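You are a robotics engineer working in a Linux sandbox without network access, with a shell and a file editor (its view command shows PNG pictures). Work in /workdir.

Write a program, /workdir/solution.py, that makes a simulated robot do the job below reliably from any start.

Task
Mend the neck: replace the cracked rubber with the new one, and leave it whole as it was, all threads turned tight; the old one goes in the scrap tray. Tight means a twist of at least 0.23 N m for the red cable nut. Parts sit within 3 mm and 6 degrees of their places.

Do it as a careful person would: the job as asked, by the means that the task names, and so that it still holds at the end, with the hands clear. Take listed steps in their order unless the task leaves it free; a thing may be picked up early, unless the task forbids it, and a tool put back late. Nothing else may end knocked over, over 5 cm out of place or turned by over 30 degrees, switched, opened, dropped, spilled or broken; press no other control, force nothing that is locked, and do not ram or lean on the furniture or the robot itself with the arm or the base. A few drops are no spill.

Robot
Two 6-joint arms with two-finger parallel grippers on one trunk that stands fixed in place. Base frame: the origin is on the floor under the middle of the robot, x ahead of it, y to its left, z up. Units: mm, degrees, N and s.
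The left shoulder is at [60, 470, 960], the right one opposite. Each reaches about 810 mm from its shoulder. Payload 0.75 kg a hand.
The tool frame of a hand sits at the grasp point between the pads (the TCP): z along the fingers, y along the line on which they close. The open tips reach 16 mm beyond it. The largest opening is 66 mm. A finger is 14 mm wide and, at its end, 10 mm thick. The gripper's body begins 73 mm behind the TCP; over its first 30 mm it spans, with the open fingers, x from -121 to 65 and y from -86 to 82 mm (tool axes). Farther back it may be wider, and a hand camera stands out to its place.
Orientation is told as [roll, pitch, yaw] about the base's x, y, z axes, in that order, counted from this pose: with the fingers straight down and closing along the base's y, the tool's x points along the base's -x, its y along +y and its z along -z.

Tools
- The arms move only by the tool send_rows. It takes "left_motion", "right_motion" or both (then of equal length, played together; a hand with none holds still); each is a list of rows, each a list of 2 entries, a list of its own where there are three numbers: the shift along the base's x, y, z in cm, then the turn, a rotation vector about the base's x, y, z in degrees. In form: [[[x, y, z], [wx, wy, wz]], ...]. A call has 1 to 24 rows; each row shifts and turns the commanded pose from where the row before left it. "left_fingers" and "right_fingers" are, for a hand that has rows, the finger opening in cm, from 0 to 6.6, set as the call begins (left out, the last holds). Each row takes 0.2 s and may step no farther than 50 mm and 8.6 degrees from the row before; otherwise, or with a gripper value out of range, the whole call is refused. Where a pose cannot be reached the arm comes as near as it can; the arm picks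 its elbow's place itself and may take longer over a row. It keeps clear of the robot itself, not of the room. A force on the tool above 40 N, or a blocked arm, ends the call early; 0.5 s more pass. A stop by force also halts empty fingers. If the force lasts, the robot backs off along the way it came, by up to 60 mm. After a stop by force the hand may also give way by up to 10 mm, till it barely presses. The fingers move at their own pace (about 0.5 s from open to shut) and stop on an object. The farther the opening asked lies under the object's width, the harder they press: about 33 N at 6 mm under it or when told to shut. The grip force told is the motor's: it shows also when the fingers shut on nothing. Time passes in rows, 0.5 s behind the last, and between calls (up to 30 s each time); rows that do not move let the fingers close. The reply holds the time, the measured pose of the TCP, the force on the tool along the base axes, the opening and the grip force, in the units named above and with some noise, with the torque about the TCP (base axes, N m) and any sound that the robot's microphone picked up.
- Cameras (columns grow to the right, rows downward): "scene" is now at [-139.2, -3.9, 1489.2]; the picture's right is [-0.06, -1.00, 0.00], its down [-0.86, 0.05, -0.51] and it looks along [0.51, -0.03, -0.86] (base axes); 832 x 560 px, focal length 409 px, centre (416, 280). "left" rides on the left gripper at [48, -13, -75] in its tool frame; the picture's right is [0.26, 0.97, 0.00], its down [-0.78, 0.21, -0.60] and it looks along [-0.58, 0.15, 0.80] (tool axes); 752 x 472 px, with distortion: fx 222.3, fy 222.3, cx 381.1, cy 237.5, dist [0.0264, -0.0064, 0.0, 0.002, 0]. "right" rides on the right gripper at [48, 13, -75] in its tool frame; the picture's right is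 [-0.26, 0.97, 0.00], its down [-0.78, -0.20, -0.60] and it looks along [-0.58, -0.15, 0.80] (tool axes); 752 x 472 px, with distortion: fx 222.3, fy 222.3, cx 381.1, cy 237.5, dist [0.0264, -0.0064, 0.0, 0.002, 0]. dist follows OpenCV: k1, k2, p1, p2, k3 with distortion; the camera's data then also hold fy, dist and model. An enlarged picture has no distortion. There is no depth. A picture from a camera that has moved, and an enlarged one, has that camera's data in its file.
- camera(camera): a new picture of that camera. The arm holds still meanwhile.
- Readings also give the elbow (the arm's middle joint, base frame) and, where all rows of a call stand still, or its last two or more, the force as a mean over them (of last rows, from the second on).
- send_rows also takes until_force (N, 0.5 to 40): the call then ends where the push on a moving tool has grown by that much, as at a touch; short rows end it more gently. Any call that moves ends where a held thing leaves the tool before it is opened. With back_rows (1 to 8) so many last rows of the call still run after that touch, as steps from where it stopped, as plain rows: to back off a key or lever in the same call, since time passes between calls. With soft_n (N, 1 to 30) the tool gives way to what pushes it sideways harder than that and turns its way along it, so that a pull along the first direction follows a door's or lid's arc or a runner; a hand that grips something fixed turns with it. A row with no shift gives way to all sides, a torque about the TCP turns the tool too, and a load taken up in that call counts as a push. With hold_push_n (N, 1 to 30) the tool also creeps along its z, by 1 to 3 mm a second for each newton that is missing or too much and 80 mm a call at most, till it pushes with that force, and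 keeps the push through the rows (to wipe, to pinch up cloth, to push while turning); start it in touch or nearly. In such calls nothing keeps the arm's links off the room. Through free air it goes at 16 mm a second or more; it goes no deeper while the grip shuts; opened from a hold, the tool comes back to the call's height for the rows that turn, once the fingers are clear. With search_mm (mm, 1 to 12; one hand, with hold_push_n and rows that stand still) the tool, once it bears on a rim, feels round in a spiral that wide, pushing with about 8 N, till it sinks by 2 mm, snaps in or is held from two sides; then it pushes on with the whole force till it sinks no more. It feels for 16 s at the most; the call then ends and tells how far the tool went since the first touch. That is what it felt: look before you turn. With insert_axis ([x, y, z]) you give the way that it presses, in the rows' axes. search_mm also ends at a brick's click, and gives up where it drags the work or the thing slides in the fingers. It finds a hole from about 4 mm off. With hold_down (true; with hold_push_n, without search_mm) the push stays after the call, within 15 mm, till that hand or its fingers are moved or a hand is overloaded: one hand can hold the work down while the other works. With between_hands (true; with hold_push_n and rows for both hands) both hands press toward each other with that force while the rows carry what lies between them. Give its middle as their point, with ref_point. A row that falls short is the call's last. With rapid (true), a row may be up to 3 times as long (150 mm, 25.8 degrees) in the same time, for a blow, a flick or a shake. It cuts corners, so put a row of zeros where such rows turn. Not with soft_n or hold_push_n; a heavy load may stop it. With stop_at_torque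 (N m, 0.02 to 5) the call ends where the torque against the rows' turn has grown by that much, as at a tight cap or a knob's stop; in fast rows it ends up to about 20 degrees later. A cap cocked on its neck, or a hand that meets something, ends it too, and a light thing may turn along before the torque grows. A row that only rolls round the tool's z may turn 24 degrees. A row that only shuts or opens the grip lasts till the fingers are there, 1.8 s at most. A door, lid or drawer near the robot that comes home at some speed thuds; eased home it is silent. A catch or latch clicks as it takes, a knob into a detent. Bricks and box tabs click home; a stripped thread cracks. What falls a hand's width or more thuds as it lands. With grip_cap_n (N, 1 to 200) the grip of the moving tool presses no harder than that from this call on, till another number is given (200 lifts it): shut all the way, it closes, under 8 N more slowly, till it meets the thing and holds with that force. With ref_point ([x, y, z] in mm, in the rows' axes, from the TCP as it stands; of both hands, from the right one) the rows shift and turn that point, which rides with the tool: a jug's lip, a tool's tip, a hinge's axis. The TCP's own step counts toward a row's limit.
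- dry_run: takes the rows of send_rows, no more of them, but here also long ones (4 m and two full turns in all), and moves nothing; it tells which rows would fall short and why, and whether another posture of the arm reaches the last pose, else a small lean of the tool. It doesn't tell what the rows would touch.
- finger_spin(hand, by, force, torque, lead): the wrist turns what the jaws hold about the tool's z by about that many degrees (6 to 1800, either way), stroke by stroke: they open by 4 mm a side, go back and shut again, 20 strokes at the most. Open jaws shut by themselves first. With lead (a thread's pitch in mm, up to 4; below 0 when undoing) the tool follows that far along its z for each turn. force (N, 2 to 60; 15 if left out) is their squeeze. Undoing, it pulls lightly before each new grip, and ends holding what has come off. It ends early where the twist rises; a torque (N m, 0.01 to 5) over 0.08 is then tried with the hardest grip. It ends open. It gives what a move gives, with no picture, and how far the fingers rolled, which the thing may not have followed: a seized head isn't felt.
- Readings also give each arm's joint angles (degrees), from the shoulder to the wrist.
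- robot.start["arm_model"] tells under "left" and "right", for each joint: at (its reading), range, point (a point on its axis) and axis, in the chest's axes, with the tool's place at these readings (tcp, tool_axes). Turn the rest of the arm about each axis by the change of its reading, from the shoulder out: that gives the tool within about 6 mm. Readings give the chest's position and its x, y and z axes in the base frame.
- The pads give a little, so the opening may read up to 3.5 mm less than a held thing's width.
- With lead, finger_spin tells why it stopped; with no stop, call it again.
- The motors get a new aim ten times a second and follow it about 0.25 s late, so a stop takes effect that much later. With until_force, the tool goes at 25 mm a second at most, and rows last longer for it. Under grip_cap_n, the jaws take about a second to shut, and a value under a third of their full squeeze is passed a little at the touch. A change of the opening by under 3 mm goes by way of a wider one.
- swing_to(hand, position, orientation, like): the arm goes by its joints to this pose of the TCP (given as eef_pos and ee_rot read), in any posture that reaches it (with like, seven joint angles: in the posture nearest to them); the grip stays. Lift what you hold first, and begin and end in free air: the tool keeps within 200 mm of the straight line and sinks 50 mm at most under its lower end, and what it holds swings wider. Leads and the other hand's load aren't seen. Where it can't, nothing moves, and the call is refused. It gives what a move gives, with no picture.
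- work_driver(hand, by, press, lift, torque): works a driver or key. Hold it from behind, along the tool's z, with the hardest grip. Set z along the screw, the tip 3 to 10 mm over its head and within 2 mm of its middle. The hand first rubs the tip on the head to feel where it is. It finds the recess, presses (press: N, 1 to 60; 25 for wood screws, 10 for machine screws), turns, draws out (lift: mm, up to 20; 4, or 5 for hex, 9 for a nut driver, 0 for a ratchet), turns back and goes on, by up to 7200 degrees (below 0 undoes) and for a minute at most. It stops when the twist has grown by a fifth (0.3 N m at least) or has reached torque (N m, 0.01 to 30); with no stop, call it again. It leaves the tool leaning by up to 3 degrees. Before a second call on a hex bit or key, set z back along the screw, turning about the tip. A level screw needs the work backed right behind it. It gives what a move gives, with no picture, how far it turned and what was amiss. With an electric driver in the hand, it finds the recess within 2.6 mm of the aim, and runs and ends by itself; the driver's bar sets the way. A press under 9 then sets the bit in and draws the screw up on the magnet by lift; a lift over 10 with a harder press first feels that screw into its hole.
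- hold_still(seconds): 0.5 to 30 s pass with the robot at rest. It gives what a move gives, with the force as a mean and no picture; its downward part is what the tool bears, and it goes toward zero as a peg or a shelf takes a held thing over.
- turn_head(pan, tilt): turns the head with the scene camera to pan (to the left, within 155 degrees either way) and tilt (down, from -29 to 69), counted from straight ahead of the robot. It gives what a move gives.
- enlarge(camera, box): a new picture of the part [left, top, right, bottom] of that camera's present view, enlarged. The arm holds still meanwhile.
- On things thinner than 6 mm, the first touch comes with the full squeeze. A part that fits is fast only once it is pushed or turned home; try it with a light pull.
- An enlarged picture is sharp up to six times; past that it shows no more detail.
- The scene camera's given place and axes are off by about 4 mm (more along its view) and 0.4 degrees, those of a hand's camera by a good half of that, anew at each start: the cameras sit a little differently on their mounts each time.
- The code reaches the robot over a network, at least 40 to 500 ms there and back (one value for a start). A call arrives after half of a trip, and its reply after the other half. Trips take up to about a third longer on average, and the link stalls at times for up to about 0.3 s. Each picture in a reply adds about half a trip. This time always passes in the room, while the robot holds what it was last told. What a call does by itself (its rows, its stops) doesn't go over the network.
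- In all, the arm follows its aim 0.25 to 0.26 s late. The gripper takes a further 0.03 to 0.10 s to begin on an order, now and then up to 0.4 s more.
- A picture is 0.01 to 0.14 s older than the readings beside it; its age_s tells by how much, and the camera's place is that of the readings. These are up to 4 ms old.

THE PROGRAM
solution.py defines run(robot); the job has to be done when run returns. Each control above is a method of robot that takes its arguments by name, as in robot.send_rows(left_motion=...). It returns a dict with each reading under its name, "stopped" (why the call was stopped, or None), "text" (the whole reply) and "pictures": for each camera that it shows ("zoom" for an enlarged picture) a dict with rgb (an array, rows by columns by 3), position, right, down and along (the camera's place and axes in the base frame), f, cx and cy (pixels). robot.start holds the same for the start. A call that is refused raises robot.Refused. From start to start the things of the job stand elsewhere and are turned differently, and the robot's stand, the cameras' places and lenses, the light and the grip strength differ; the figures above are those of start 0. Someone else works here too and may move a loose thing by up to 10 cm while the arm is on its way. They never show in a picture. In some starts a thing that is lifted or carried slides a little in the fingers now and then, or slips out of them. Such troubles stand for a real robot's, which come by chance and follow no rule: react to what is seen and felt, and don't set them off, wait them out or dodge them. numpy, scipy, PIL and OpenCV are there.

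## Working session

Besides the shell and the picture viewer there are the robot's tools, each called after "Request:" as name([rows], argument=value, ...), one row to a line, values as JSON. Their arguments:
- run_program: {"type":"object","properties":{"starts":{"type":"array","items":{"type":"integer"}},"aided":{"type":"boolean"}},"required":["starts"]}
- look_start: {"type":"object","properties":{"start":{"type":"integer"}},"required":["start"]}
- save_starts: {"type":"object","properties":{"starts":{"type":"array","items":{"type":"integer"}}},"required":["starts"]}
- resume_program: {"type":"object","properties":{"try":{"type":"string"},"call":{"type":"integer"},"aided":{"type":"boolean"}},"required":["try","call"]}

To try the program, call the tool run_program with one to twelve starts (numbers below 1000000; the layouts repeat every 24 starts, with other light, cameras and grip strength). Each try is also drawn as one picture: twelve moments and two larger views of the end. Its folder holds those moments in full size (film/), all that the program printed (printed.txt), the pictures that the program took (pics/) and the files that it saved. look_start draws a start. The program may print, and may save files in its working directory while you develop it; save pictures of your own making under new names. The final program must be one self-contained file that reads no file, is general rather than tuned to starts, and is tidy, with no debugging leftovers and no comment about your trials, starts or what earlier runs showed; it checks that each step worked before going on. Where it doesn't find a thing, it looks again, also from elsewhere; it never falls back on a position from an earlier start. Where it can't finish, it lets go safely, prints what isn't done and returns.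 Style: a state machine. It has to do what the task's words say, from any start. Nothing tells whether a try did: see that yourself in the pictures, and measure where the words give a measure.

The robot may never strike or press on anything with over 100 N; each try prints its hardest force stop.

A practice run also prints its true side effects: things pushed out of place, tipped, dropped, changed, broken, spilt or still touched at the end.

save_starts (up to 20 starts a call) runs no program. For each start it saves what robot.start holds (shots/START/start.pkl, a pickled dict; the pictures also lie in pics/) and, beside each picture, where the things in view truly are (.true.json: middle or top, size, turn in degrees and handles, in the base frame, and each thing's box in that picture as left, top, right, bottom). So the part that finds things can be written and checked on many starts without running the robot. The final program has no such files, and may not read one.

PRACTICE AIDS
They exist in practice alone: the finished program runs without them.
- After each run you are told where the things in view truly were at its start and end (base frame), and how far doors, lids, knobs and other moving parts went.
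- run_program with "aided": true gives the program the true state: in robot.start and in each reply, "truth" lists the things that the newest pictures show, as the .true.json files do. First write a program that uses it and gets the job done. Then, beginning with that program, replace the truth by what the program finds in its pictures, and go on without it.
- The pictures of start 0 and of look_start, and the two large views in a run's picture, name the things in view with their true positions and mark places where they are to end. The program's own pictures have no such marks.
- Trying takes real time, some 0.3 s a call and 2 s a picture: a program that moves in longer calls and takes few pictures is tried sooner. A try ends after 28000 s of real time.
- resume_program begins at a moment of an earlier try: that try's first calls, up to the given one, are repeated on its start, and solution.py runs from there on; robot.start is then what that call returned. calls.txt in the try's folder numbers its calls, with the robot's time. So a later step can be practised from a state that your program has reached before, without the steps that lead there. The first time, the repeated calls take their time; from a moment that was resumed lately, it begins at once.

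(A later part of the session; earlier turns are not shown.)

View /workdir/m_scene.png

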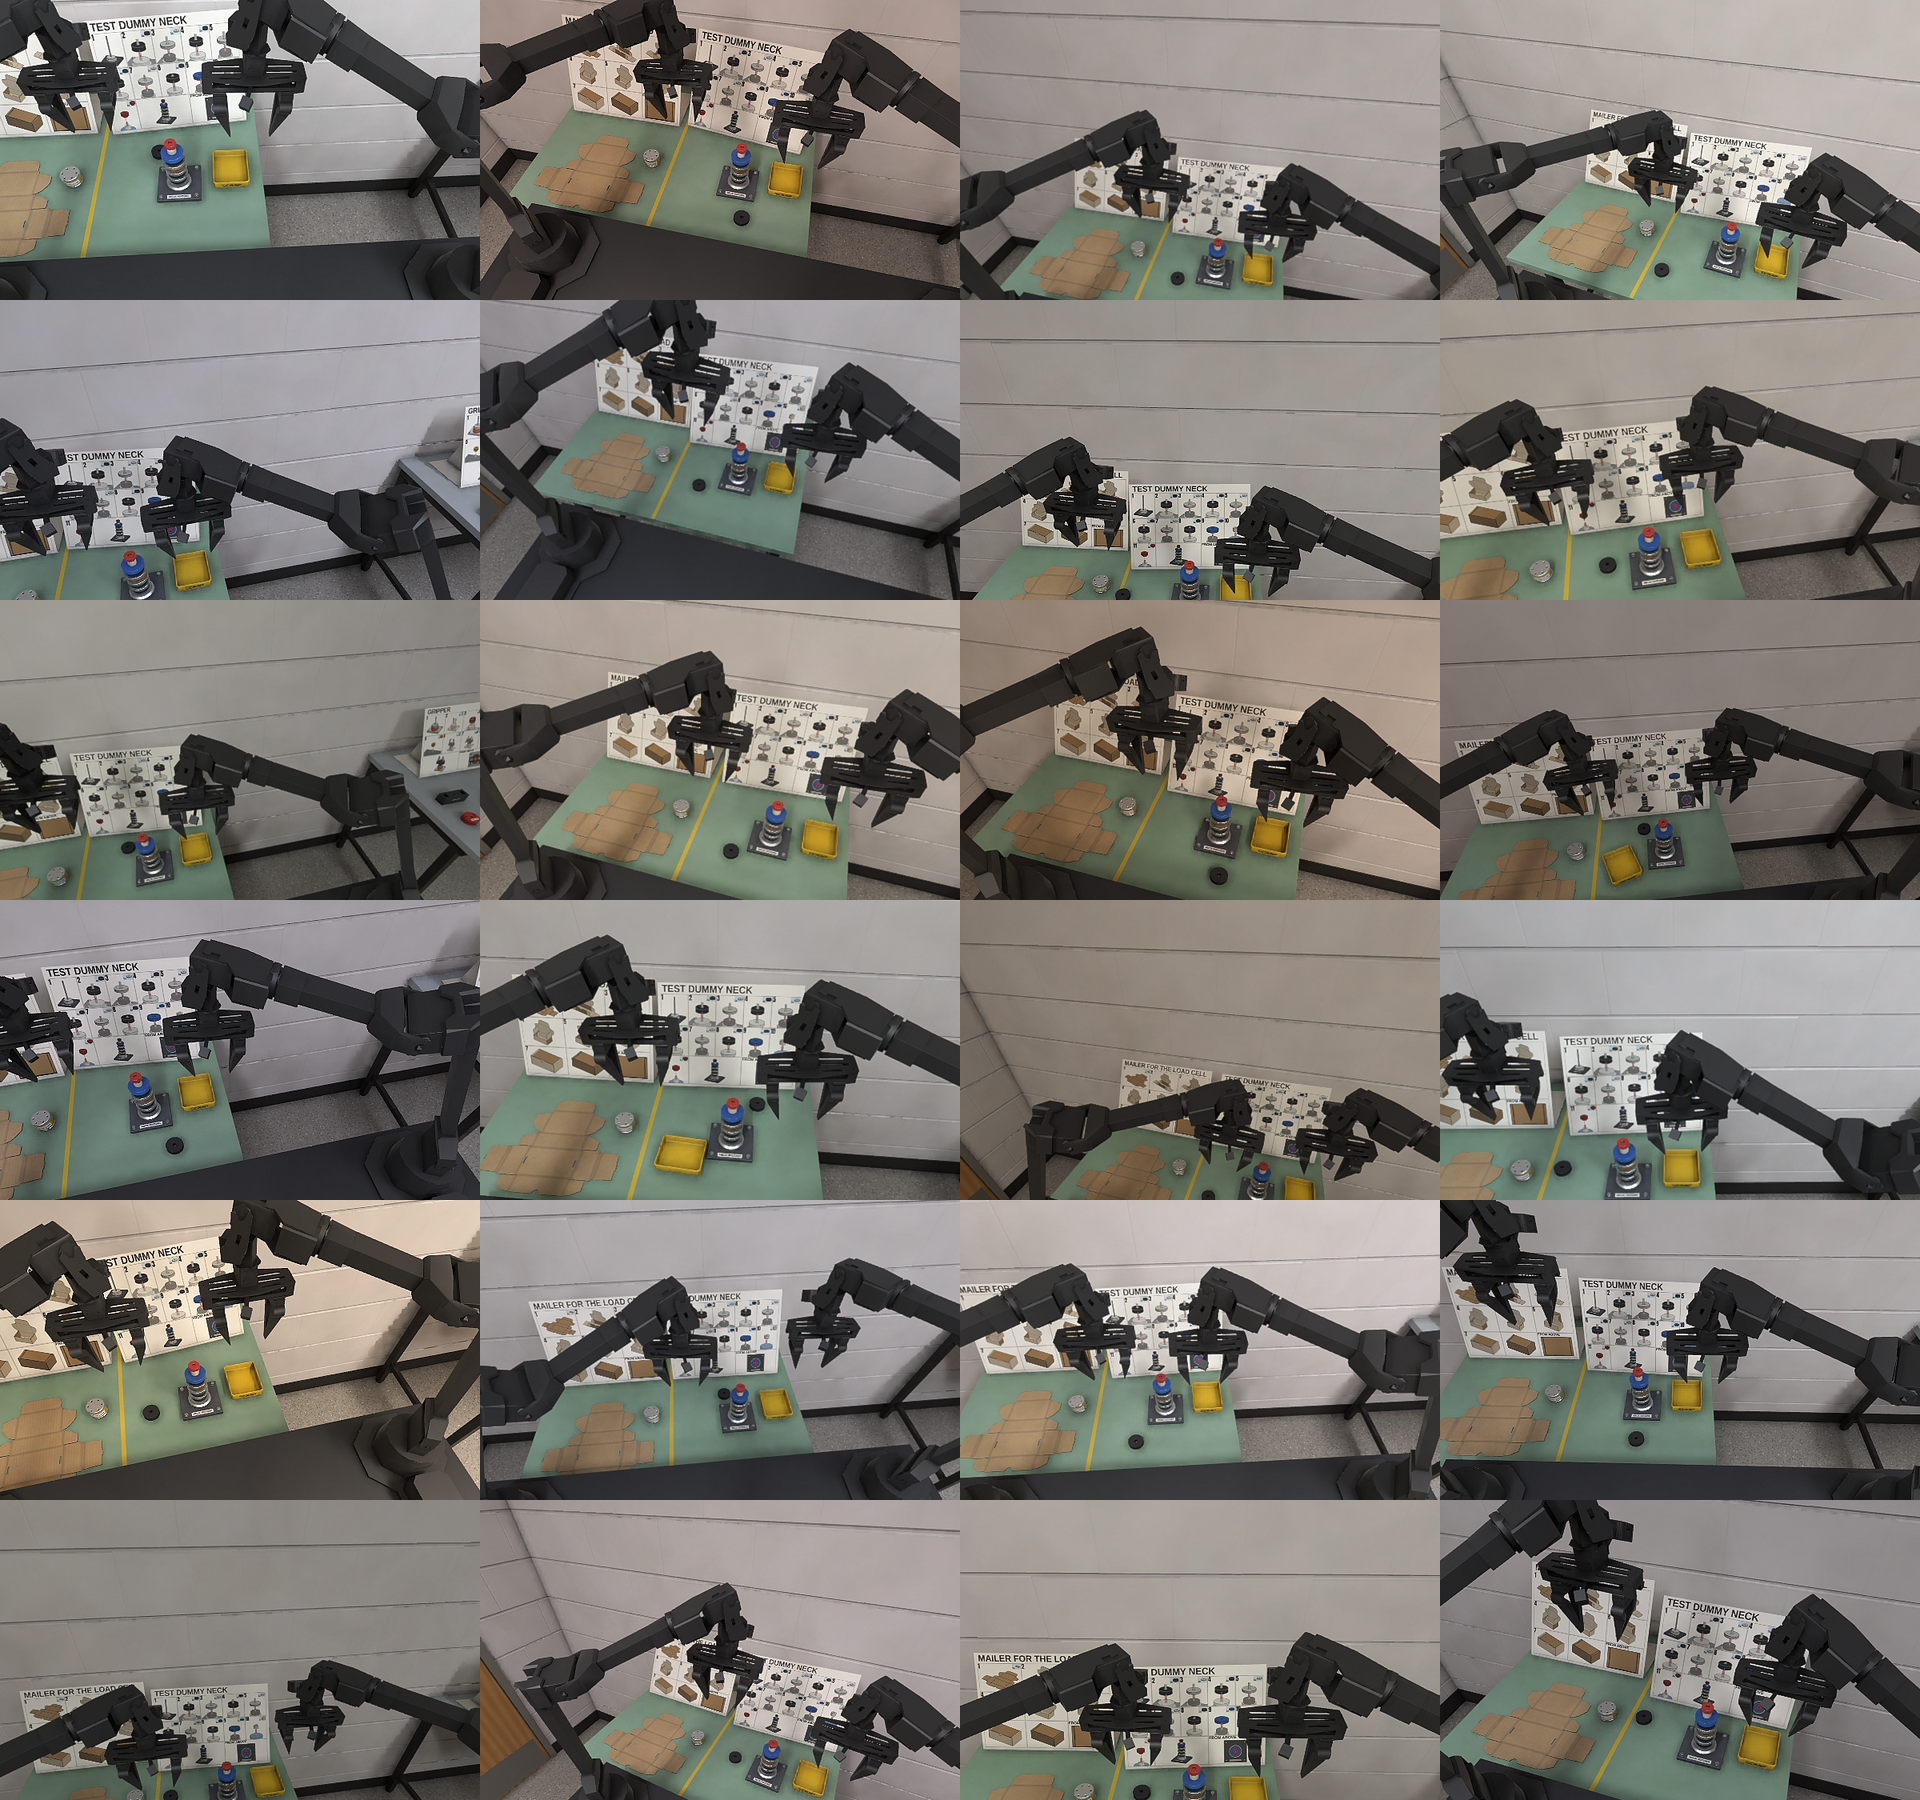

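```bash
cd /workdir; cat > solution.py <<'EOF'
import numpy as np
def proj(p, X):
    d=np.array(X)-p['position']
    z=d@p['along']
    return p['cx']+p['f']*(d@p['right'])/z, p['cy']+p['f']*(d@p['down'])/z
def run(robot):
    print(robot.start.keys())
    print([m for m in dir(robot) if not m.startswith('_')])
    r=robot.send_rows(left_motion=[[[-0.5,2.5,0.5],[0,0,0]]]*8,right_motion=[[[-0.5,-2.5,0.5],[0,0,0]]]*8)
    print(r['text']); print(r.keys(), r['pictures'].keys())
    r=robot.turn_head(pan=10,tilt=50)
    print(r['text']); print(r.keys(), r['pictures'].keys())
    r=robot.camera(camera='scene')
    print(r['text'])
    p=r['pictures']['scene']
    u,v=proj(p,[435,123,830])
    r=robot.enlarge(camera='scene',box=[int(u-70),int(v-47),int(u+70),int(v+47)])
    print(r['text']); print({k:(x if k!='rgb' else x.shape) for k,x in r['pictures']['zoom'].items()})
    u,v=proj(p,[680,123,870])
    r=robot.enlarge(camera='scene',box=[int(u-120),int(v-80),int(u+120),int(v+80)])
    for du in (-50,50):
        for dv in (-35,35):
            r=robot.enlarge(camera='scene',box=[int(u-66+du),int(v-44+dv),int(u+66+du),int(v+44+dv)])
EOF
```

```text
(no output)
```

Request:
run_program(starts=[0], aided=true)

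```text
start 0: the program ran to its end; ended at 7 s after 9 calls; force stops 0; side effects: none; picture: runs/003_start0/film.png
truly, at the start (base frame, mm): rubber middle [435.0, 123.0, 780.0], turned -90.0 degrees; neck disc middle [435.0, 123.0, 792.0], turned -90.0 degrees; rubber middle [435.0, 123.0, 805.0], turned -90.0 degrees; neck disc middle [435.0, 123.0, 817.0], turned -90.0 degrees; rubber middle [555.0, 186.0, 748.0], turned 151.0 degrees; neck disc middle [435.0, 123.0, 842.0], turned -90.0 degrees; rubber middle [435.0, 123.0, 855.0], turned -90.0 degrees; blue head plate middle [435.0, 123.0, 869.0], turned -90.0 degrees; cable bushing middle [435.0, 123.0, 882.0], turned -90.0 degrees; red cable nut middle [435.0, 123.0, 897.0], turned -90.0 degrees; cracked rubber middle [435.0, 123.0, 830.0], turned -90.0 degrees; neck scrap top [475.0, -22.0, 744.0], turned -90.0 degrees; load cell middle [469.0, 423.0, 758.0], turned -90.0 degrees; brown mailer right inner wall middle [329.0, 440.0, 741.0], turned to -0.0 degrees (shut 90.0, open 0.0); brown mailer right wall top middle [329.0, 467.0, 741.0], turned to -0.0 degrees (shut 90.0, open 0.0); scrap tray middle [475.0, -22.0, 752.0], turned -90.0 degrees
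truly, at the end (base frame, mm): rubber middle [435.0, 123.0, 780.0], turned -90.0 degrees; neck disc middle [435.0, 123.0, 792.0], turned -90.0 degrees; rubber middle [435.0, 123.0, 805.0], turned -90.0 degrees; neck disc middle [435.0, 123.0, 817.0], turned -90.0 degrees; rubber middle [555.0, 186.0, 748.0], turned 151.0 degrees; neck disc middle [435.0, 123.0, 842.0], turned -90.0 degrees; rubber middle [435.0, 123.0, 855.0], turned -90.0 degrees; blue head plate middle [435.0, 123.0, 869.0], turned -90.0 degrees; cable bushing middle [435.0, 123.0, 882.0], turned -90.0 degrees; red cable nut middle [435.0, 123.0, 897.0], turned -90.0 degrees; cracked rubber middle [435.0, 123.0, 830.0], turned -90.0 degrees; neck scrap top [475.0, -22.0, 744.0], turned -90.0 degrees; brown mailer right inner wall middle [329.0, 440.0, 741.0], turned to -0.0 degrees (shut 90.0, open 0.0); brown mailer right wall top middle [329.0, 467.0, 741.0], turned to -0.0 degrees (shut 90.0, open 0.0); brown mailer right outer wall middle [329.0, 495.0, 741.0], turned to -0.0 degrees (shut 90.0, open 0.0); brown mailer right front ear middle [262.0, 504.0, 741.0], turned to -0.0 degrees (shut 90.0, open 0.0)
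truly, parts that move: brown mailer right inner wall turns from 90 (shut) to 0 (open) degrees: -0 at the start, -0 to -0 on the way, -0 at the end; brown mailer right wall top turns from 90 (shut) to 0 (open) degrees: -0 at the start, -0 to -0 on the way, -0 at the end; brown mailer right outer wall turns from 90 (shut) to 0 (open) degrees: -0 at the start, -0 to -0 on the way, -0 at the end; brown mailer right front ear turns from 90 (shut) to 0 (open) degrees: -0 at the start, -0 to -0 on the way, -0 at the end
 8.0]
left_elbow: [15.0, 475.9, 1260.2]
right_eef_pos: [243.9, -247.9, 1133.0]
right_ee_rot: [-0.5, 0.3, 0.2]
right_wrist_force: [1.5, 1.7, 1.2]
right_ft_torque: [0.07, -0.08, 0.0]
right_opening: 66.1
right_grasp_force: 0.0
right_joint angles: [50.4, -11.6, 0.0, 88.7, 0.0, 103.6, 50.2]
right_elbow: [56.4, -472.4, 1266.6]
left joints allow a turn about the tool's z of: [180.0, -160.0]
right joints allow a turn about the tool's z of: [120.0, -220.0]
chest position: [0.0, 0.0, 959.9]
chest axes: [[1.0, 0.0, 0.0], [0.0, 1.0, 0.0], [0.0, 0.0, 1.0]]
head pan, tilt: [-3.3, 59.4]
dict_keys(['stopped', 'text', 't', 'left_eef_pos', 'left_ee_rot', 'left_wrist_force', 'left_ft_torque', 'left_opening', 'left_grasp_force', 'left_joint angles', 'left_elbow', 'right_eef_pos', 'right_ee_rot', 'right_wrist_force', 'right_ft_torque', 'right_opening', 'right_grasp_force', 'right_joint angles', 'right_elbow', "left joints allow a turn about the tool's z of", "right joints allow a turn about the tool's z of", 'chest position', 'chest axes', 'head pan, tilt', 'truth', 'pictures']) dict_keys([])
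t: 3.8
left_eef_pos: [306.9, 435.6, 1098.4]
left_ee_rot: [0.3, 0.4, -0.1]
left_wrist_force: [3.3, -0.5, 1.5]
left_ft_torque: [0.02, -0.02, 0.05]
left_opening: 66.0
left_grasp_force: 0.1
left_joint angles: [8.1, -20.1, 0.0, 103.2, -0.2, 97.3, 7.9]
left_elbow: [15.0, 475.9, 1260.2]
right_eef_pos: [243.4, -248.4, 1132.4]
right_ee_rot: [-0.7, 0.5, 0.2]
right_wrist_force: [1.5, 2.6, 2.4]
right_ft_torque: [0.04, -0.05, -0.05]
right_opening: 66.1
right_grasp_force: 0.1
right_joint angles: [50.4, -11.6, 0.0, 88.9, 0.0, 103.6, 50.1]
right_elbow: [57.9, -471.8, 1266.2]
chest position: [0.0, 0.0, 959.9]
chest axes: [[1.0, 0.0, 0.0], [0.0, 1.0, 0.0], [0.0, 0.0, 1.0]]
head pan, tilt: [10.0, 49.9]
dict_keys(['stopped', 'text', 't', 'left_eef_pos', 'left_ee_rot', 'left_wrist_force', 'left_ft_torque', 'left_opening', 'left_grasp_force', 'left_joint angles', 'left_elbow', 'right_eef_pos', 'right_ee_rot', 'right_wrist_force', 'right_ft_torque', 'right_opening', 'right_grasp_force', 'right_joint angles', 'right_elbow', 'chest position', 'chest axes', 'head pan, tilt', 'truth', 'pictures']) dict_keys([])
taken
5.94 times; it has an f, cx and cy of its own
{'position': array([-130.3,   13.5, 1501.3]), 'right': array([ 0.173 , -0.9849,  0.    ]), 'down': array([-0.7536, -0.1324, -0.6439]), 'along': array([ 0.6342,  0.1114, -0.7651]), 'f': 2432.5, 'cx': 445.7, 'cy': 303.8, 'age_s': 0.023, 'rgb': (560, 832, 3)}
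```

```bash
cd /workdir; ls -R runs/003_start0; cat runs/003_start0/calls.txt; head -20 runs/003_start0/printed.txt
```

```text
runs/003_start0:
calls.txt
film
film.png
pics
printed.txt
solution.py

runs/003_start0/film:
00_0s.png
01_0s.png
02_0s.png
03_4s.png
04_4s.png
05_4s.png
06_4s.png
07_4s.png
08_4s.png
09_7s.png
10_7s.png
11_7s.png

runs/003_start0/pics:
000_left.json
000_left.png
000_right.json
000_right.png
000_scene.json
000_scene.png
003_scene.json
003_scene.png
004_zoom.json
004_zoom.png
005_zoom.json
005_zoom.png
006_zoom.json
006_zoom.png
007_zoom.json
007_zoom.png
008_zoom.json
008_zoom.png
009_zoom.json
009_zoom.png
1 2.3 s send_rows
2 3.8 s turn_head
3 4.1 s camera
4 4.6 s enlarge
5 5.0 s enlarge
6 5.5 s enlarge
7 6.0 s enlarge
8 6.4 s enlarge
9 6.9 s enlarge
dict_keys(['stopped', 'text', 't', 'left_eef_pos', 'left_ee_rot', 'left_wrist_force', 'left_ft_torque', 'left_opening', 'left_grasp_force', 'left_joint angles', 'left_elbow', 'right_eef_pos', 'right_ee_rot', 'right_wrist_force', 'right_ft_torque', 'right_opening', 'right_grasp_force', 'right_joint angles', 'right_elbow', 'chest position', 'chest axes', 'head pan, tilt', 'truth', 'pictures', 'arm_model'])
['Refused', 'start']
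t: 2.3
left_eef_pos: [307.5, 435.4, 1098.4]
left_ee_rot: [0.2, 0.3, -0.1]
left_wrist_force: [2.7, -0.3, 2.3]
left_ft_torque: [0.0, -0.08, -0.01]
left_opening: 66.0
left_grasp_force: 0.1
left_joint angles: [8.1, -20.0, 0.0, 103.1, -0.2, 97.3, 8.0]
left_elbow: [15.0, 475.9, 1260.2]
right_eef_pos: [243.9, -247.9, 1133.0]
right_ee_rot: [-0.5, 0.3, 0.2]
right_wrist_force: [1.5, 1.7, 1.2]
right_ft_torque: [0.07, -0.08, 0.0]
right_opening: 66.1
right_grasp_force: 0.0
right_joint angles: [50.4, -11.6, 0.0, 88.7, 0.0, 103.6, 50.2]
right_elbow: [56.4, -472.4, 1266.6]
left joints allow a turn about the tool's z of: [180.0, -160.0]
```

View /workdir/runs/003_start0/pics/004_zoom.png

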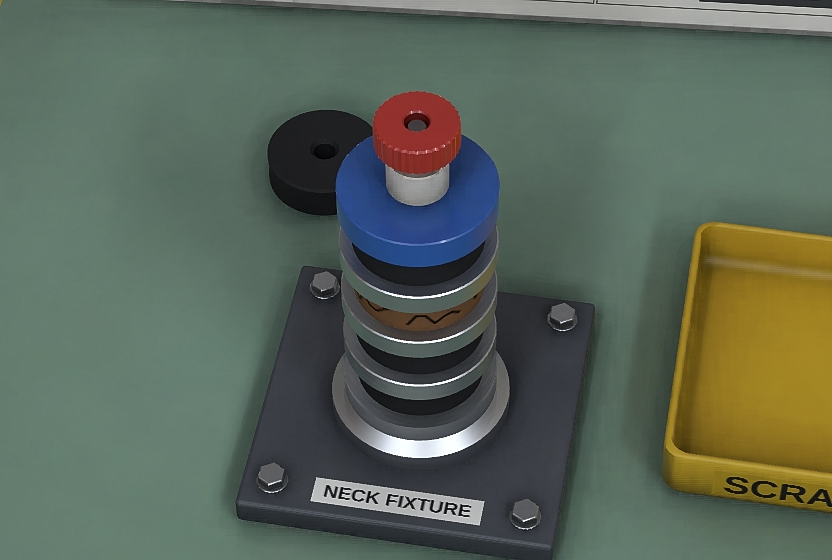

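View /workdir/runs/003_start0/pics/005_zoom.png

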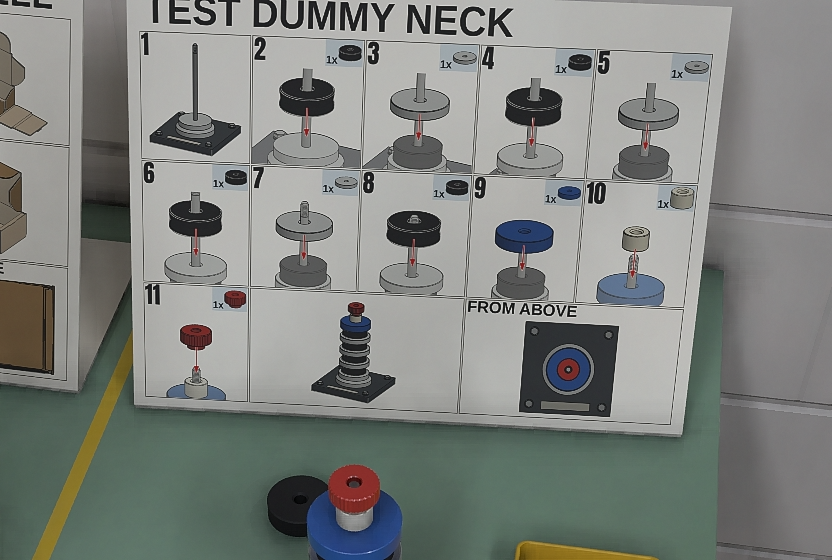

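View /workdir/runs/003_start0/film.png

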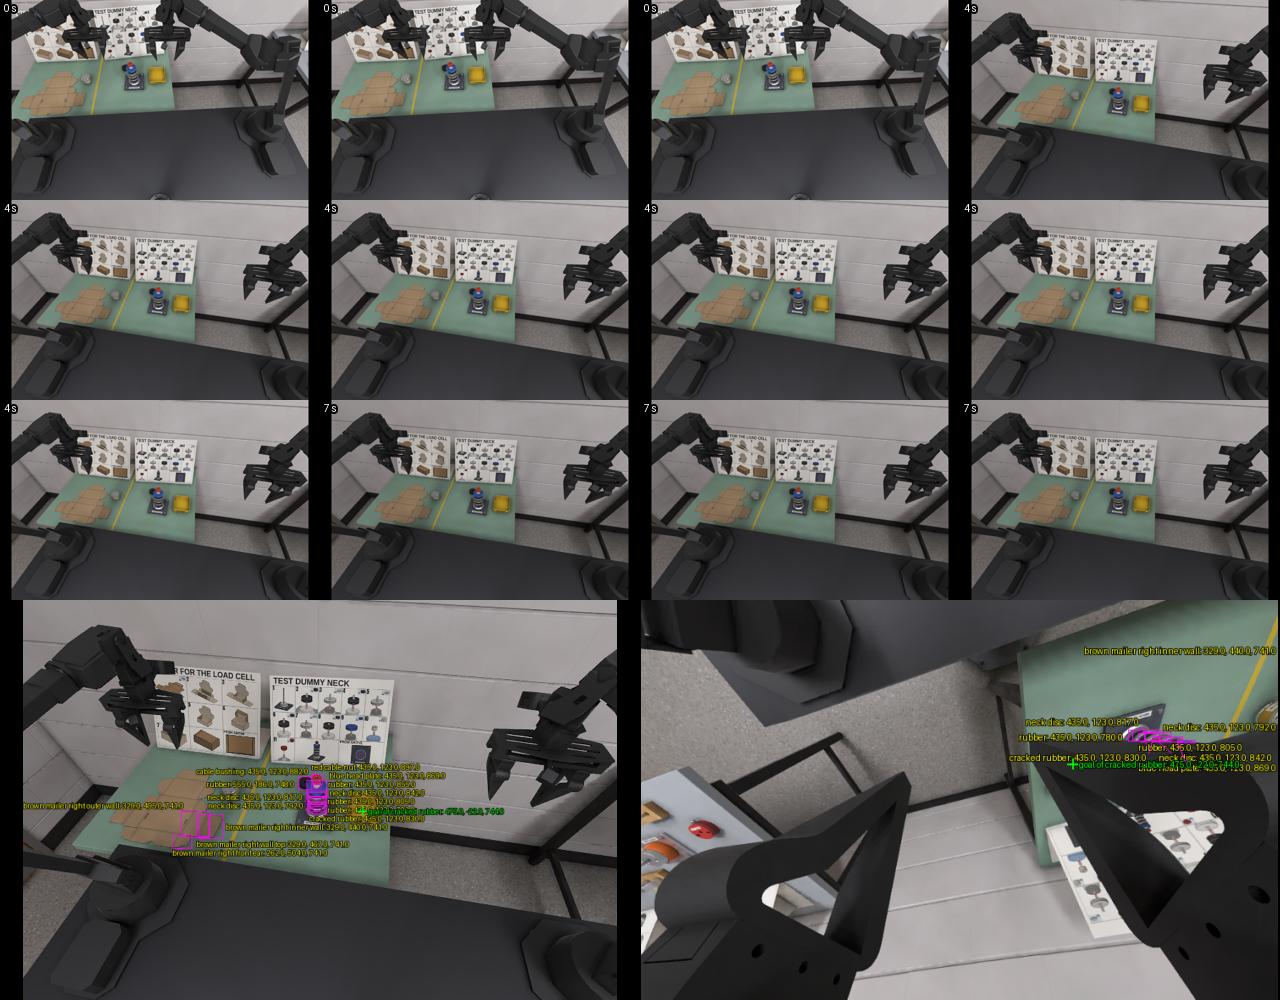

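```bash
cd /workdir; python3 -c "
from PIL import Image
W=Image.new('RGB',(832*2,560*2))
for i,n in enumerate([6,8,7,9]):
    W.paste(Image.open(f'runs/003_start0/pics/00{n}_zoom.png'),((i%2)*832,(i//2)*560))
W.save('m.png')
"
```

```text
(no output)
```

View /workdir/m.png

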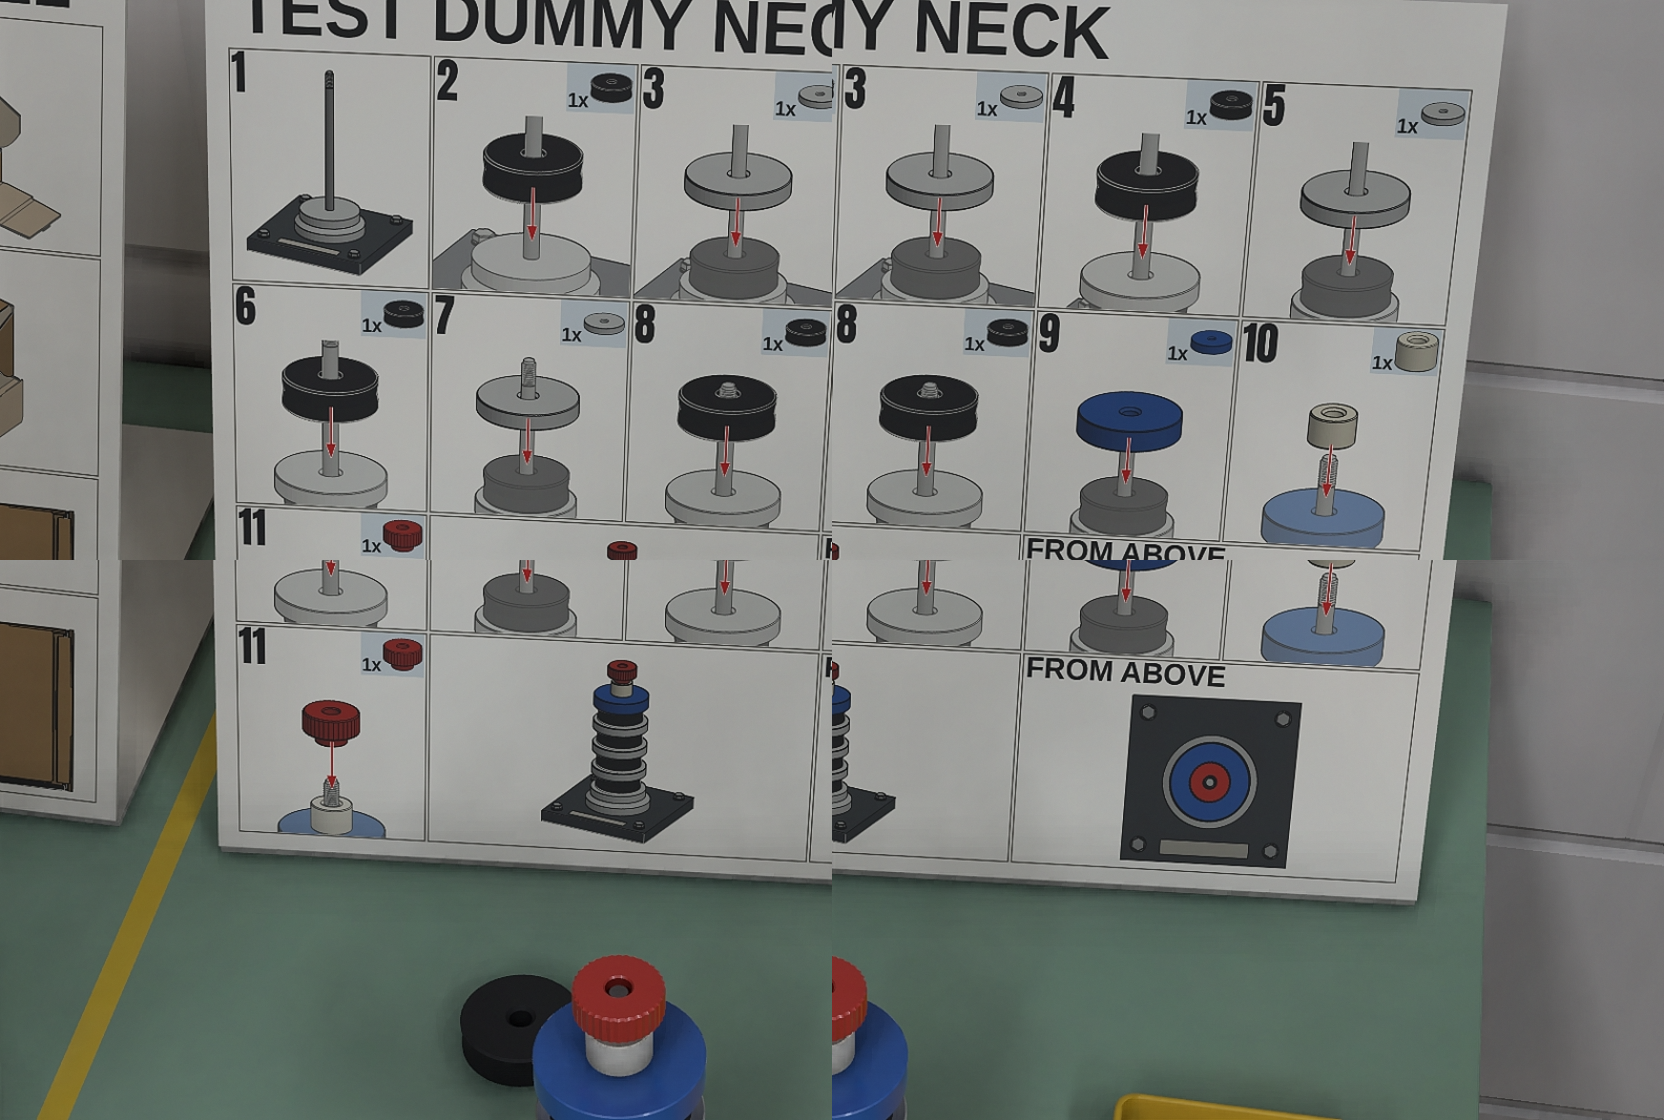

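```bash
mkdir -p /workdir/dev; cd /workdir; cat > dev/base.py <<'EOF'
import numpy as np, pickle, time, os
from scipy.spatial.transform import Rotation as Rot
R0=np.diag([-1.,1.,-1.])
def rot(rpy): return Rot.from_euler('xyz',rpy,degrees=True).as_matrix()@R0
def proj(p, X):
    d=np.array(X)-p['position']
    z=d@p['along']
    return p['cx']+p['f']*(d@p['right'])/z, p['cy']+p['f']*(d@p['down'])/z
class Bot:
    def __init__(s,robot):
        s.robot=robot; s.r=robot.start; s.log=[]; s.n=0; s.st=dict(robot.start)
    def call(s,name,**kw):
        r=getattr(s.robot,name)(**kw); s.n+=1
        s.r=r; s.st.update(r)
        e={k:v for k,v in r.items() if k!='pictures'}
        e['pics']={c:{k:v for k,v in p.items() if k!='rgb'} for c,p in r.get('pictures',{}).items()}
        e['call']=(name,kw); e['n']=s.n
        s.log.append(e)
        return r
    def save(s): pickle.dump((s.robot.start['arm_model'] if 'arm_model' in s.robot.start else None,s.log),open('log.pkl','wb'))
    def pose(s,h): return np.array(s.st[h+'_eef_pos']),rot(s.st[h+'_ee_rot'])
    def show(s,h,tag=''):
        r=s.st
        print(s.n,tag,'t',r['t'],r[h+'_eef_pos'],r[h+'_ee_rot'],'F',r[h+'_wrist_force'],'T',r[h+'_ft_torque'],'op',r[h+'_opening'],r[h+'_grasp_force'],r[h+'_joint angles'],r['stopped'])
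    def rel(s,h,d,w=(0,0,0),step=20,astep=6,n=None,fingers=None,tail=0,**kw):
        d=np.array(d,float); w=np.array(w,float)
        if n is None: n=int(max(1,np.ceil(np.linalg.norm(d)/step),np.ceil(np.linalg.norm(w)/astep)))
        rows=[[list(d/n/10),list(w/n)]]*n+[[[0,0,0],[0,0,0]]]*tail
        while rows:
            k=dict(kw); k[h+'_motion']=rows[:24]; rows=rows[24:]
            if fingers is not None: k[h+'_fingers']=fingers/10
            r=s.call('send_rows',**k)
            if r['stopped']: break
        return r
    def goto(s,h,p,R,it=2,**kw):
        for i in range(it):
            p0,Rr=s.pose(h)
            w=Rot.from_matrix(R@Rr.T).as_rotvec(degrees=True)
            s.rel(h,np.array(p)-p0,w,tail=1,**kw); s.show(h,'goto')
    def zoom(s,X,w=140):
        u,v=proj(s.scene,X); h=w*560/832
        return s.call('enlarge',camera='scene',box=[int(u-w/2),int(v-h/2),int(u+w/2),int(v+h/2)])
    def head(s,pan,tilt):
        s.call('turn_head',pan=pan,tilt=tilt); s.scene=s.call('camera',camera='scene')['pictures']['scene']
EOF
cat > dev/e1.py <<'EOF'
def run(robot):
    b=Bot(robot)
    print(os.getcwd(), os.listdir('.'))
    b.rel('right',[-40,-200,20])
    b.head(10,48)
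    h='left'
    N=np.array([435,123,0.])
    for yaw,tilt,z in [(-43,0,1000),(-43,0,960),(-43,0,930),(0,0,930),(45,0,930),(-90,0,930),(-135,0,930),(-43,20,940),(-43,40,940),(-43,-15,940)]:
        R=Rot.from_euler('z',yaw,degrees=True).as_matrix()@rot([0,-tilt,0])
        b.goto(h,N+[0,0,z],R,it=3)
        b.call('camera',camera=h)
        b.zoom(N+[0,0,z-20],200)
    b.save()
EOF
cat dev/base.py dev/e1.py > solution.py
```

```text
(no output)
```

Request:
run_program(starts=[0], aided=true)

```text
start 0: the program ran to its end; ended at 67 s after 53 calls; force stops 0; side effects: none; picture: runs/004_start0/film.png
truly, at the start (base frame, mm): rubber middle [435.0, 123.0, 780.0], turned -90.0 degrees; neck disc middle [435.0, 123.0, 792.0], turned -90.0 degrees; rubber middle [435.0, 123.0, 805.0], turned -90.0 degrees; neck disc middle [435.0, 123.0, 817.0], turned -90.0 degrees; rubber middle [555.0, 186.0, 748.0], turned 151.0 degrees; neck disc middle [435.0, 123.0, 842.0], turned -90.0 degrees; rubber middle [435.0, 123.0, 855.0], turned -90.0 degrees; blue head plate middle [435.0, 123.0, 869.0], turned -90.0 degrees; cable bushing middle [435.0, 123.0, 882.0], turned -90.0 degrees; red cable nut middle [435.0, 123.0, 897.0], turned -90.0 degrees; cracked rubber middle [435.0, 123.0, 830.0], turned -90.0 degrees; neck scrap top [475.0, -22.0, 744.0], turned -90.0 degrees; load cell middle [469.0, 423.0, 758.0], turned -90.0 degrees; brown mailer right inner wall middle [329.0, 440.0, 741.0], turned to -0.0 degrees (shut 90.0, open 0.0); brown mailer right wall top middle [329.0, 467.0, 741.0], turned to -0.0 degrees (shut 90.0, open 0.0); scrap tray middle [475.0, -22.0, 752.0], turned -90.0 degrees
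truly, at the end (base frame, mm): rubber middle [435.0, 123.0, 780.0], turned -90.0 degrees; neck disc middle [435.0, 123.0, 792.0], turned -90.0 degrees; rubber middle [435.0, 123.0, 805.0], turned -90.0 degrees; neck disc middle [435.0, 123.0, 817.0], turned -90.0 degrees; rubber middle [555.0, 186.0, 748.0], turned 151.0 degrees; neck disc middle [435.0, 123.0, 842.0], turned -90.0 degrees; rubber middle [435.0, 123.0, 855.0], turned -90.0 degrees; blue head plate middle [435.0, 123.0, 869.0], turned -90.0 degrees; cable bushing middle [435.0, 123.0, 882.0], turned -90.0 degrees; red cable nut middle [435.0, 123.0, 897.0], turned -90.0 degrees; cracked rubber middle [435.0, 123.0, 830.0], turned -90.0 degrees; neck scrap top [475.0, -22.0, 744.0], turned -90.0 degrees; scrap tray middle [475.0, -22.0, 752.0], turned -90.0 degrees; leaflet middle [755.0, 135.0, 873.0], turned -85.0 degrees; load cell middle [469.0, 423.0, 758.0], turned -90.0 degrees; brown mailer right inner wall middle [329.0, 440.0, 741.0], turned to -0.0 degrees (shut 90.0, open 0.0)
truly, parts that move: brown mailer right inner wall turns from 90 (shut) to 0 (open) degrees: -0 at the start, -0 to -0 on the way, -0 at the end; brown mailer right wall top turns from 90 (shut) to 0 (open) degrees: -0 at the start, -0 to -0 on the way, -0 at the end; brown mailer right outer wall turns from 90 (shut) to 0 (open) degrees: -0 at the start, -0 to -0 on the way, -0 at the end
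32.1 [435.6, 121.5, 929.2] [-0.2, 0.1, 45.2] F [0.5, 0.0, 1.2] T [0.06, 0.02, 0.03] op 66.0 0.1 [42.8, 33.5, 0.0, 65.8, 0.2, 80.5, 87.9] None
29 goto t 38.6 [434.9, 123.8, 930.8] [-2.0, 0.8, -89.9] F [-4.6, 4.2, -0.6] T [-0.03, -0.11, 0.0] op 66.0 0.0 [42.4, 34.8, 0.0, 63.2, 0.7, 84.0, -47.6] None
30 goto t 39.9 [436.8, 122.8, 921.7] [-0.7, 0.6, -90.3] F [3.6, -4.9, 0.3] T [0.05, 0.11, 0.02] op 66.0 0.0 [42.7, 34.8, 0.0, 64.9, 0.0, 81.2, -47.7] None
31 goto t 41.1 [435.3, 123.2, 926.9] [-0.4, 0.3, -90.2] F [5.4, -4.9, 0.4] T [0.01, 0.07, 0.01] op 66.0 0.0 [42.7, 33.9, 0.0, 65.5, 0.0, 81.1, -47.5] None
34 goto t 44.7 [431.3, 122.4, 928.7] [-0.6, -1.7, -134.7] F [0.0, -0.6, -2.7] T [0.01, -0.07, -0.01] op 66.0 0.2 [42.5, 33.4, 0.0, 66.0, 1.6, 81.2, -92.5] None
35 goto t 45.9 [435.6, 125.1, 930.3] [-0.3, -0.3, -134.9] F [0.2, -0.9, -1.6] T [0.03, 0.09, -0.03] op 66.0 0.1 [42.5, 33.4, 0.0, 65.7, 0.2, 81.2, -92.5] None
36 goto t 47.1 [434.7, 122.9, 930.8] [-0.1, 0.1, -135.4] F [-1.2, 0.9, -1.4] T [0.05, 0.1, 0.0] op 66.0 0.0 [42.9, 33.4, 0.0, 65.7, -0.1, 81.1, -92.5] None
39 goto t 52.3 [437.7, 121.0, 941.2] [2.8, -17.7, -42.9] F [3.2, -3.6, -1.3] T [-0.05, -0.03, 0.01] op 66.0 0.0 [44.0, 21.7, 0.0, 84.9, -3.7, 55.9, 3.1] None
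40 goto t 53.5 [433.6, 121.7, 939.0] [0.0, -19.8, -42.9] F [3.9, -3.6, -0.9] T [0.08, 0.04, 0.0] op 66.0 0.1 [43.0, 20.0, 0.0, 88.3, 0.0, 51.9, 0.0] None
41 goto t 54.8 [434.4, 122.9, 941.1] [0.1, -20.2, -43.0] F [3.8, -3.1, -0.1] T [0.06, 0.06, 0.0] op 66.0 0.0 [42.8, 19.6, 0.0, 88.6, 0.0, 51.6, -0.2] None
44 goto t 57.5 [435.7, 122.1, 941.4] [-0.2, -39.9, -43.1] F [3.6, -3.0, -0.6] T [0.07, 0.07, -0.01] op 66.0 0.0 [42.6, 12.3, 0.0, 106.8, 1.4, 21.1, -1.8] None
45 goto t 58.8 [435.5, 124.8, 940.2] [0.3, -39.9, -42.9] F [3.9, -3.1, -0.1] T [0.03, 0.1, -0.05] op 66.0 0.1 [42.6, 12.0, 0.0, 107.5, -0.2, 20.6, -0.1] None
46 goto t 60.0 [434.1, 123.2, 940.2] [-0.2, -40.0, -43.1] F [2.1, -2.2, -1.2] T [0.1, 0.02, 0.0] op 66.0 0.0 [42.6, 12.0, 0.0, 107.5, 1.5, 20.5, -1.8] None
49 goto t 64.0 [436.1, 123.9, 948.2] [-0.1, 13.7, -42.8] F [-5.6, 4.8, -1.2] T [-0.11, -0.06, 0.02] op 66.0 0.0 [42.6, 46.7, 0.0, 39.6, 0.0, 107.5, -0.2] None
50 goto t 65.2 [435.2, 123.0, 941.1] [0.2, 15.1, -42.9] F [-6.4, 6.1, -1.0] T [-0.09, -0.07, -0.04] op 66.0 0.0 [42.9, 48.4, 0.0, 37.9, -0.2, 108.9, -0.2] None
51 goto t 66.4 [435.2, 122.8, 941.0] [0.2, 15.1, -42.9] F [-2.6, 1.7, -0.2] T [0.03, 0.06, 0.02] op 66.0 0.0 [42.9, 48.5, 0.0, 37.8, -0.2, 108.9, -0.2] None
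```

```bash
cd /workdir; ls runs/004_start0; head -17 runs/004_start0/printed.txt | cut -c1-170; cat > dev/mont.py <<'EOF'
import sys
from PIL import Image, ImageDraw
def mont(files,cols,scale=1.0,out='/workdir/m.png'):
    ims=[Image.open(f).convert('RGB') if isinstance(f,str) else Image.fromarray(f) for f in files]
    w=int(max(i.width for i in ims)*scale); h=int(max(i.height for i in ims)*scale)
    W=Image.new('RGB',(cols*w,((len(ims)+cols-1)//cols)*h))
    for k,i in enumerate(ims):
        i=i.resize((int(i.width*scale),int(i.height*scale)),Image.LANCZOS)
        if isinstance(files[k],str): ImageDraw.Draw(i).text((3,3),files[k].split('/')[-1],fill=(255,255,0))
        W.paste(i,((k%cols)*w,(k//cols)*h))
    W.save(out)
if __name__=='__main__':
    mont(sys.argv[3:],int(sys.argv[1]),float(sys.argv[2]))
EOF
python3 dev/mont.py 3 0.8 $(ls runs/004_start0/pics/*_left.png | tail -n +2 | head -9)
```

```text
calls.txt
film
film.png
log.pkl
pics
printed.txt
solution.py
/workdir/runs/004_start0 ['.link', 'solution.py', 'printed.txt', 'pics']
4 goto t 7.4 [433.9, 126.9, 998.1] [-0.6, 0.3, -42.6] F [-4.5, 5.3, -2.5] T [-0.04, -0.13, 0.03] op 66.0 0.1 [42.3, 31.9, 0.0, 55.4, 0.6, 93.1, -0.3] None
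5 goto t 8.6 [435.2, 121.8, 1000.4] [-0.2, 0.1, -43.1] F [-4.0, 5.1, -1.9] T [-0.08, -0.06, 0.03] op 66.0 0.0 [42.8, 32.9, 0.0, 53.1, 0.2, 94.1, -0.3] None
6 goto t 9.9 [435.3, 121.8, 1000.4] [-0.2, 0.1, -43.1] F [-0.7, 0.5, 0.9] T [0.05, 0.06, 0.03] op 66.0 0.1 [42.8, 33.0, 0.0, 53.1, 0.2, 94.2, -0.3] None
9 goto t 12.4 [435.3, 122.1, 956.7] [-0.1, 0.2, -43.1] F [2.4, -2.1, 1.2] T [0.04, 0.09, -0.01] op 66.0 0.0 [42.8, 33.0, 0.0, 61.3, 0.1, 85.9, -0.4] None
10 goto t 13.6 [435.4, 122.9, 957.0] [0.0, 0.2, -43.1] F [0.3, -0.7, -1.1] T [-0.05, -0.01, 0.0] op 66.0 0.0 [42.8, 33.0, 0.0, 61.4, 0.0, 86.0, -0.4] None
11 goto t 14.8 [436.1, 123.4, 956.8] [0.3, 0.2, -43.1] F [4.5, -3.7, 0.5] T [0.03, 0.06, 0.03] op 66.0 0.1 [42.8, 33.0, 0.0, 61.4, -0.3, 85.9, -0.4] None
14 goto t 17.2 [434.2, 123.6, 934.4] [0.3, -0.1, -43.1] F [3.9, -3.3, 0.5] T [0.09, 0.03, -0.02] op 66.0 0.1 [42.9, 32.9, 0.0, 65.8, -0.3, 81.2, -0.2] None
15 goto t 18.4 [434.2, 122.2, 933.6] [0.0, -0.5, -43.0] F [2.7, -3.0, 0.2] T [0.07, 0.03, -0.01] op 66.0 0.1 [42.9, 32.9, 0.0, 66.0, 0.0, 80.7, -0.2] None
16 goto t 19.9 [433.3, 122.6, 929.2] [-0.1, -0.4, -43.1] F [0.0, -0.1, -0.1] T [0.07, -0.01, -0.01] op 66.0 0.1 [42.9, 32.9, 0.0, 66.8, 0.1, 80.0, -0.2] None
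19 goto t 23.6 [435.2, 124.6, 932.0] [0.6, 0.0, 0.1] F [-0.5, 1.2, 0.3] T [0.06, 0.06, -0.01] op 66.0 0.2 [42.8, 33.4, 0.0, 65.4, -0.4, 81.6, 42.9] None
20 goto t 24.8 [436.1, 122.2, 930.7] [-0.1, -0.3, 0.2] F [0.8, -0.8, 1.4] T [0.08, 0.04, -0.01] op 66.0 0.1 [42.8, 33.4, 0.0, 65.6, -0.1, 80.7, 43.0] None
21 goto t 26.1 [434.4, 123.0, 930.0] [0.1, 0.2, 0.2] F [-1.5, 1.5, -0.6] T [-0.03, -0.07, -0.02] op 66.0 0.0 [42.8, 33.4, 0.0, 65.8, 0.1, 81.0, 43.0] None
24 goto t 29.6 [435.6, 125.6, 929.0] [0.5, -0.7, 44.5] F [-4.4, 4.1, 0.7] T [-0.08, -0.06, -0.01] op 66.0 0.1 [42.8, 33.5, 0.0, 65.8, -0.7, 81.1, 87.3] None
25 goto t 30.8 [435.0, 123.9, 929.3] [0.3, -0.2, 45.3] F [-3.8, 3.1, -0.8] T [0.01, -0.05, 0.01] op 66.0 0.2 [42.8, 33.5, 0.0, 65.8, -0.2, 81.0, 88.1] None
26 goto t 32.1 [435.6, 121.5, 929.2] [-0.2, 0.1, 45.2] F [0.5, 0.0, 1.2] T [0.06, 0.02, 0.03] op 66.0 0.1 [42.8, 33.5, 0.0, 65.8, 0.2, 80.5, 87.9] None
29 goto t 38.6 [434.9, 123.8, 930.8] [-2.0, 0.8, -89.9] F [-4.6, 4.2, -0.6] T [-0.03, -0.11, 0.0] op 66.0 0.0 [42.4, 34.8, 0.0, 63.2, 0.7, 84.0, -47.6] None
```

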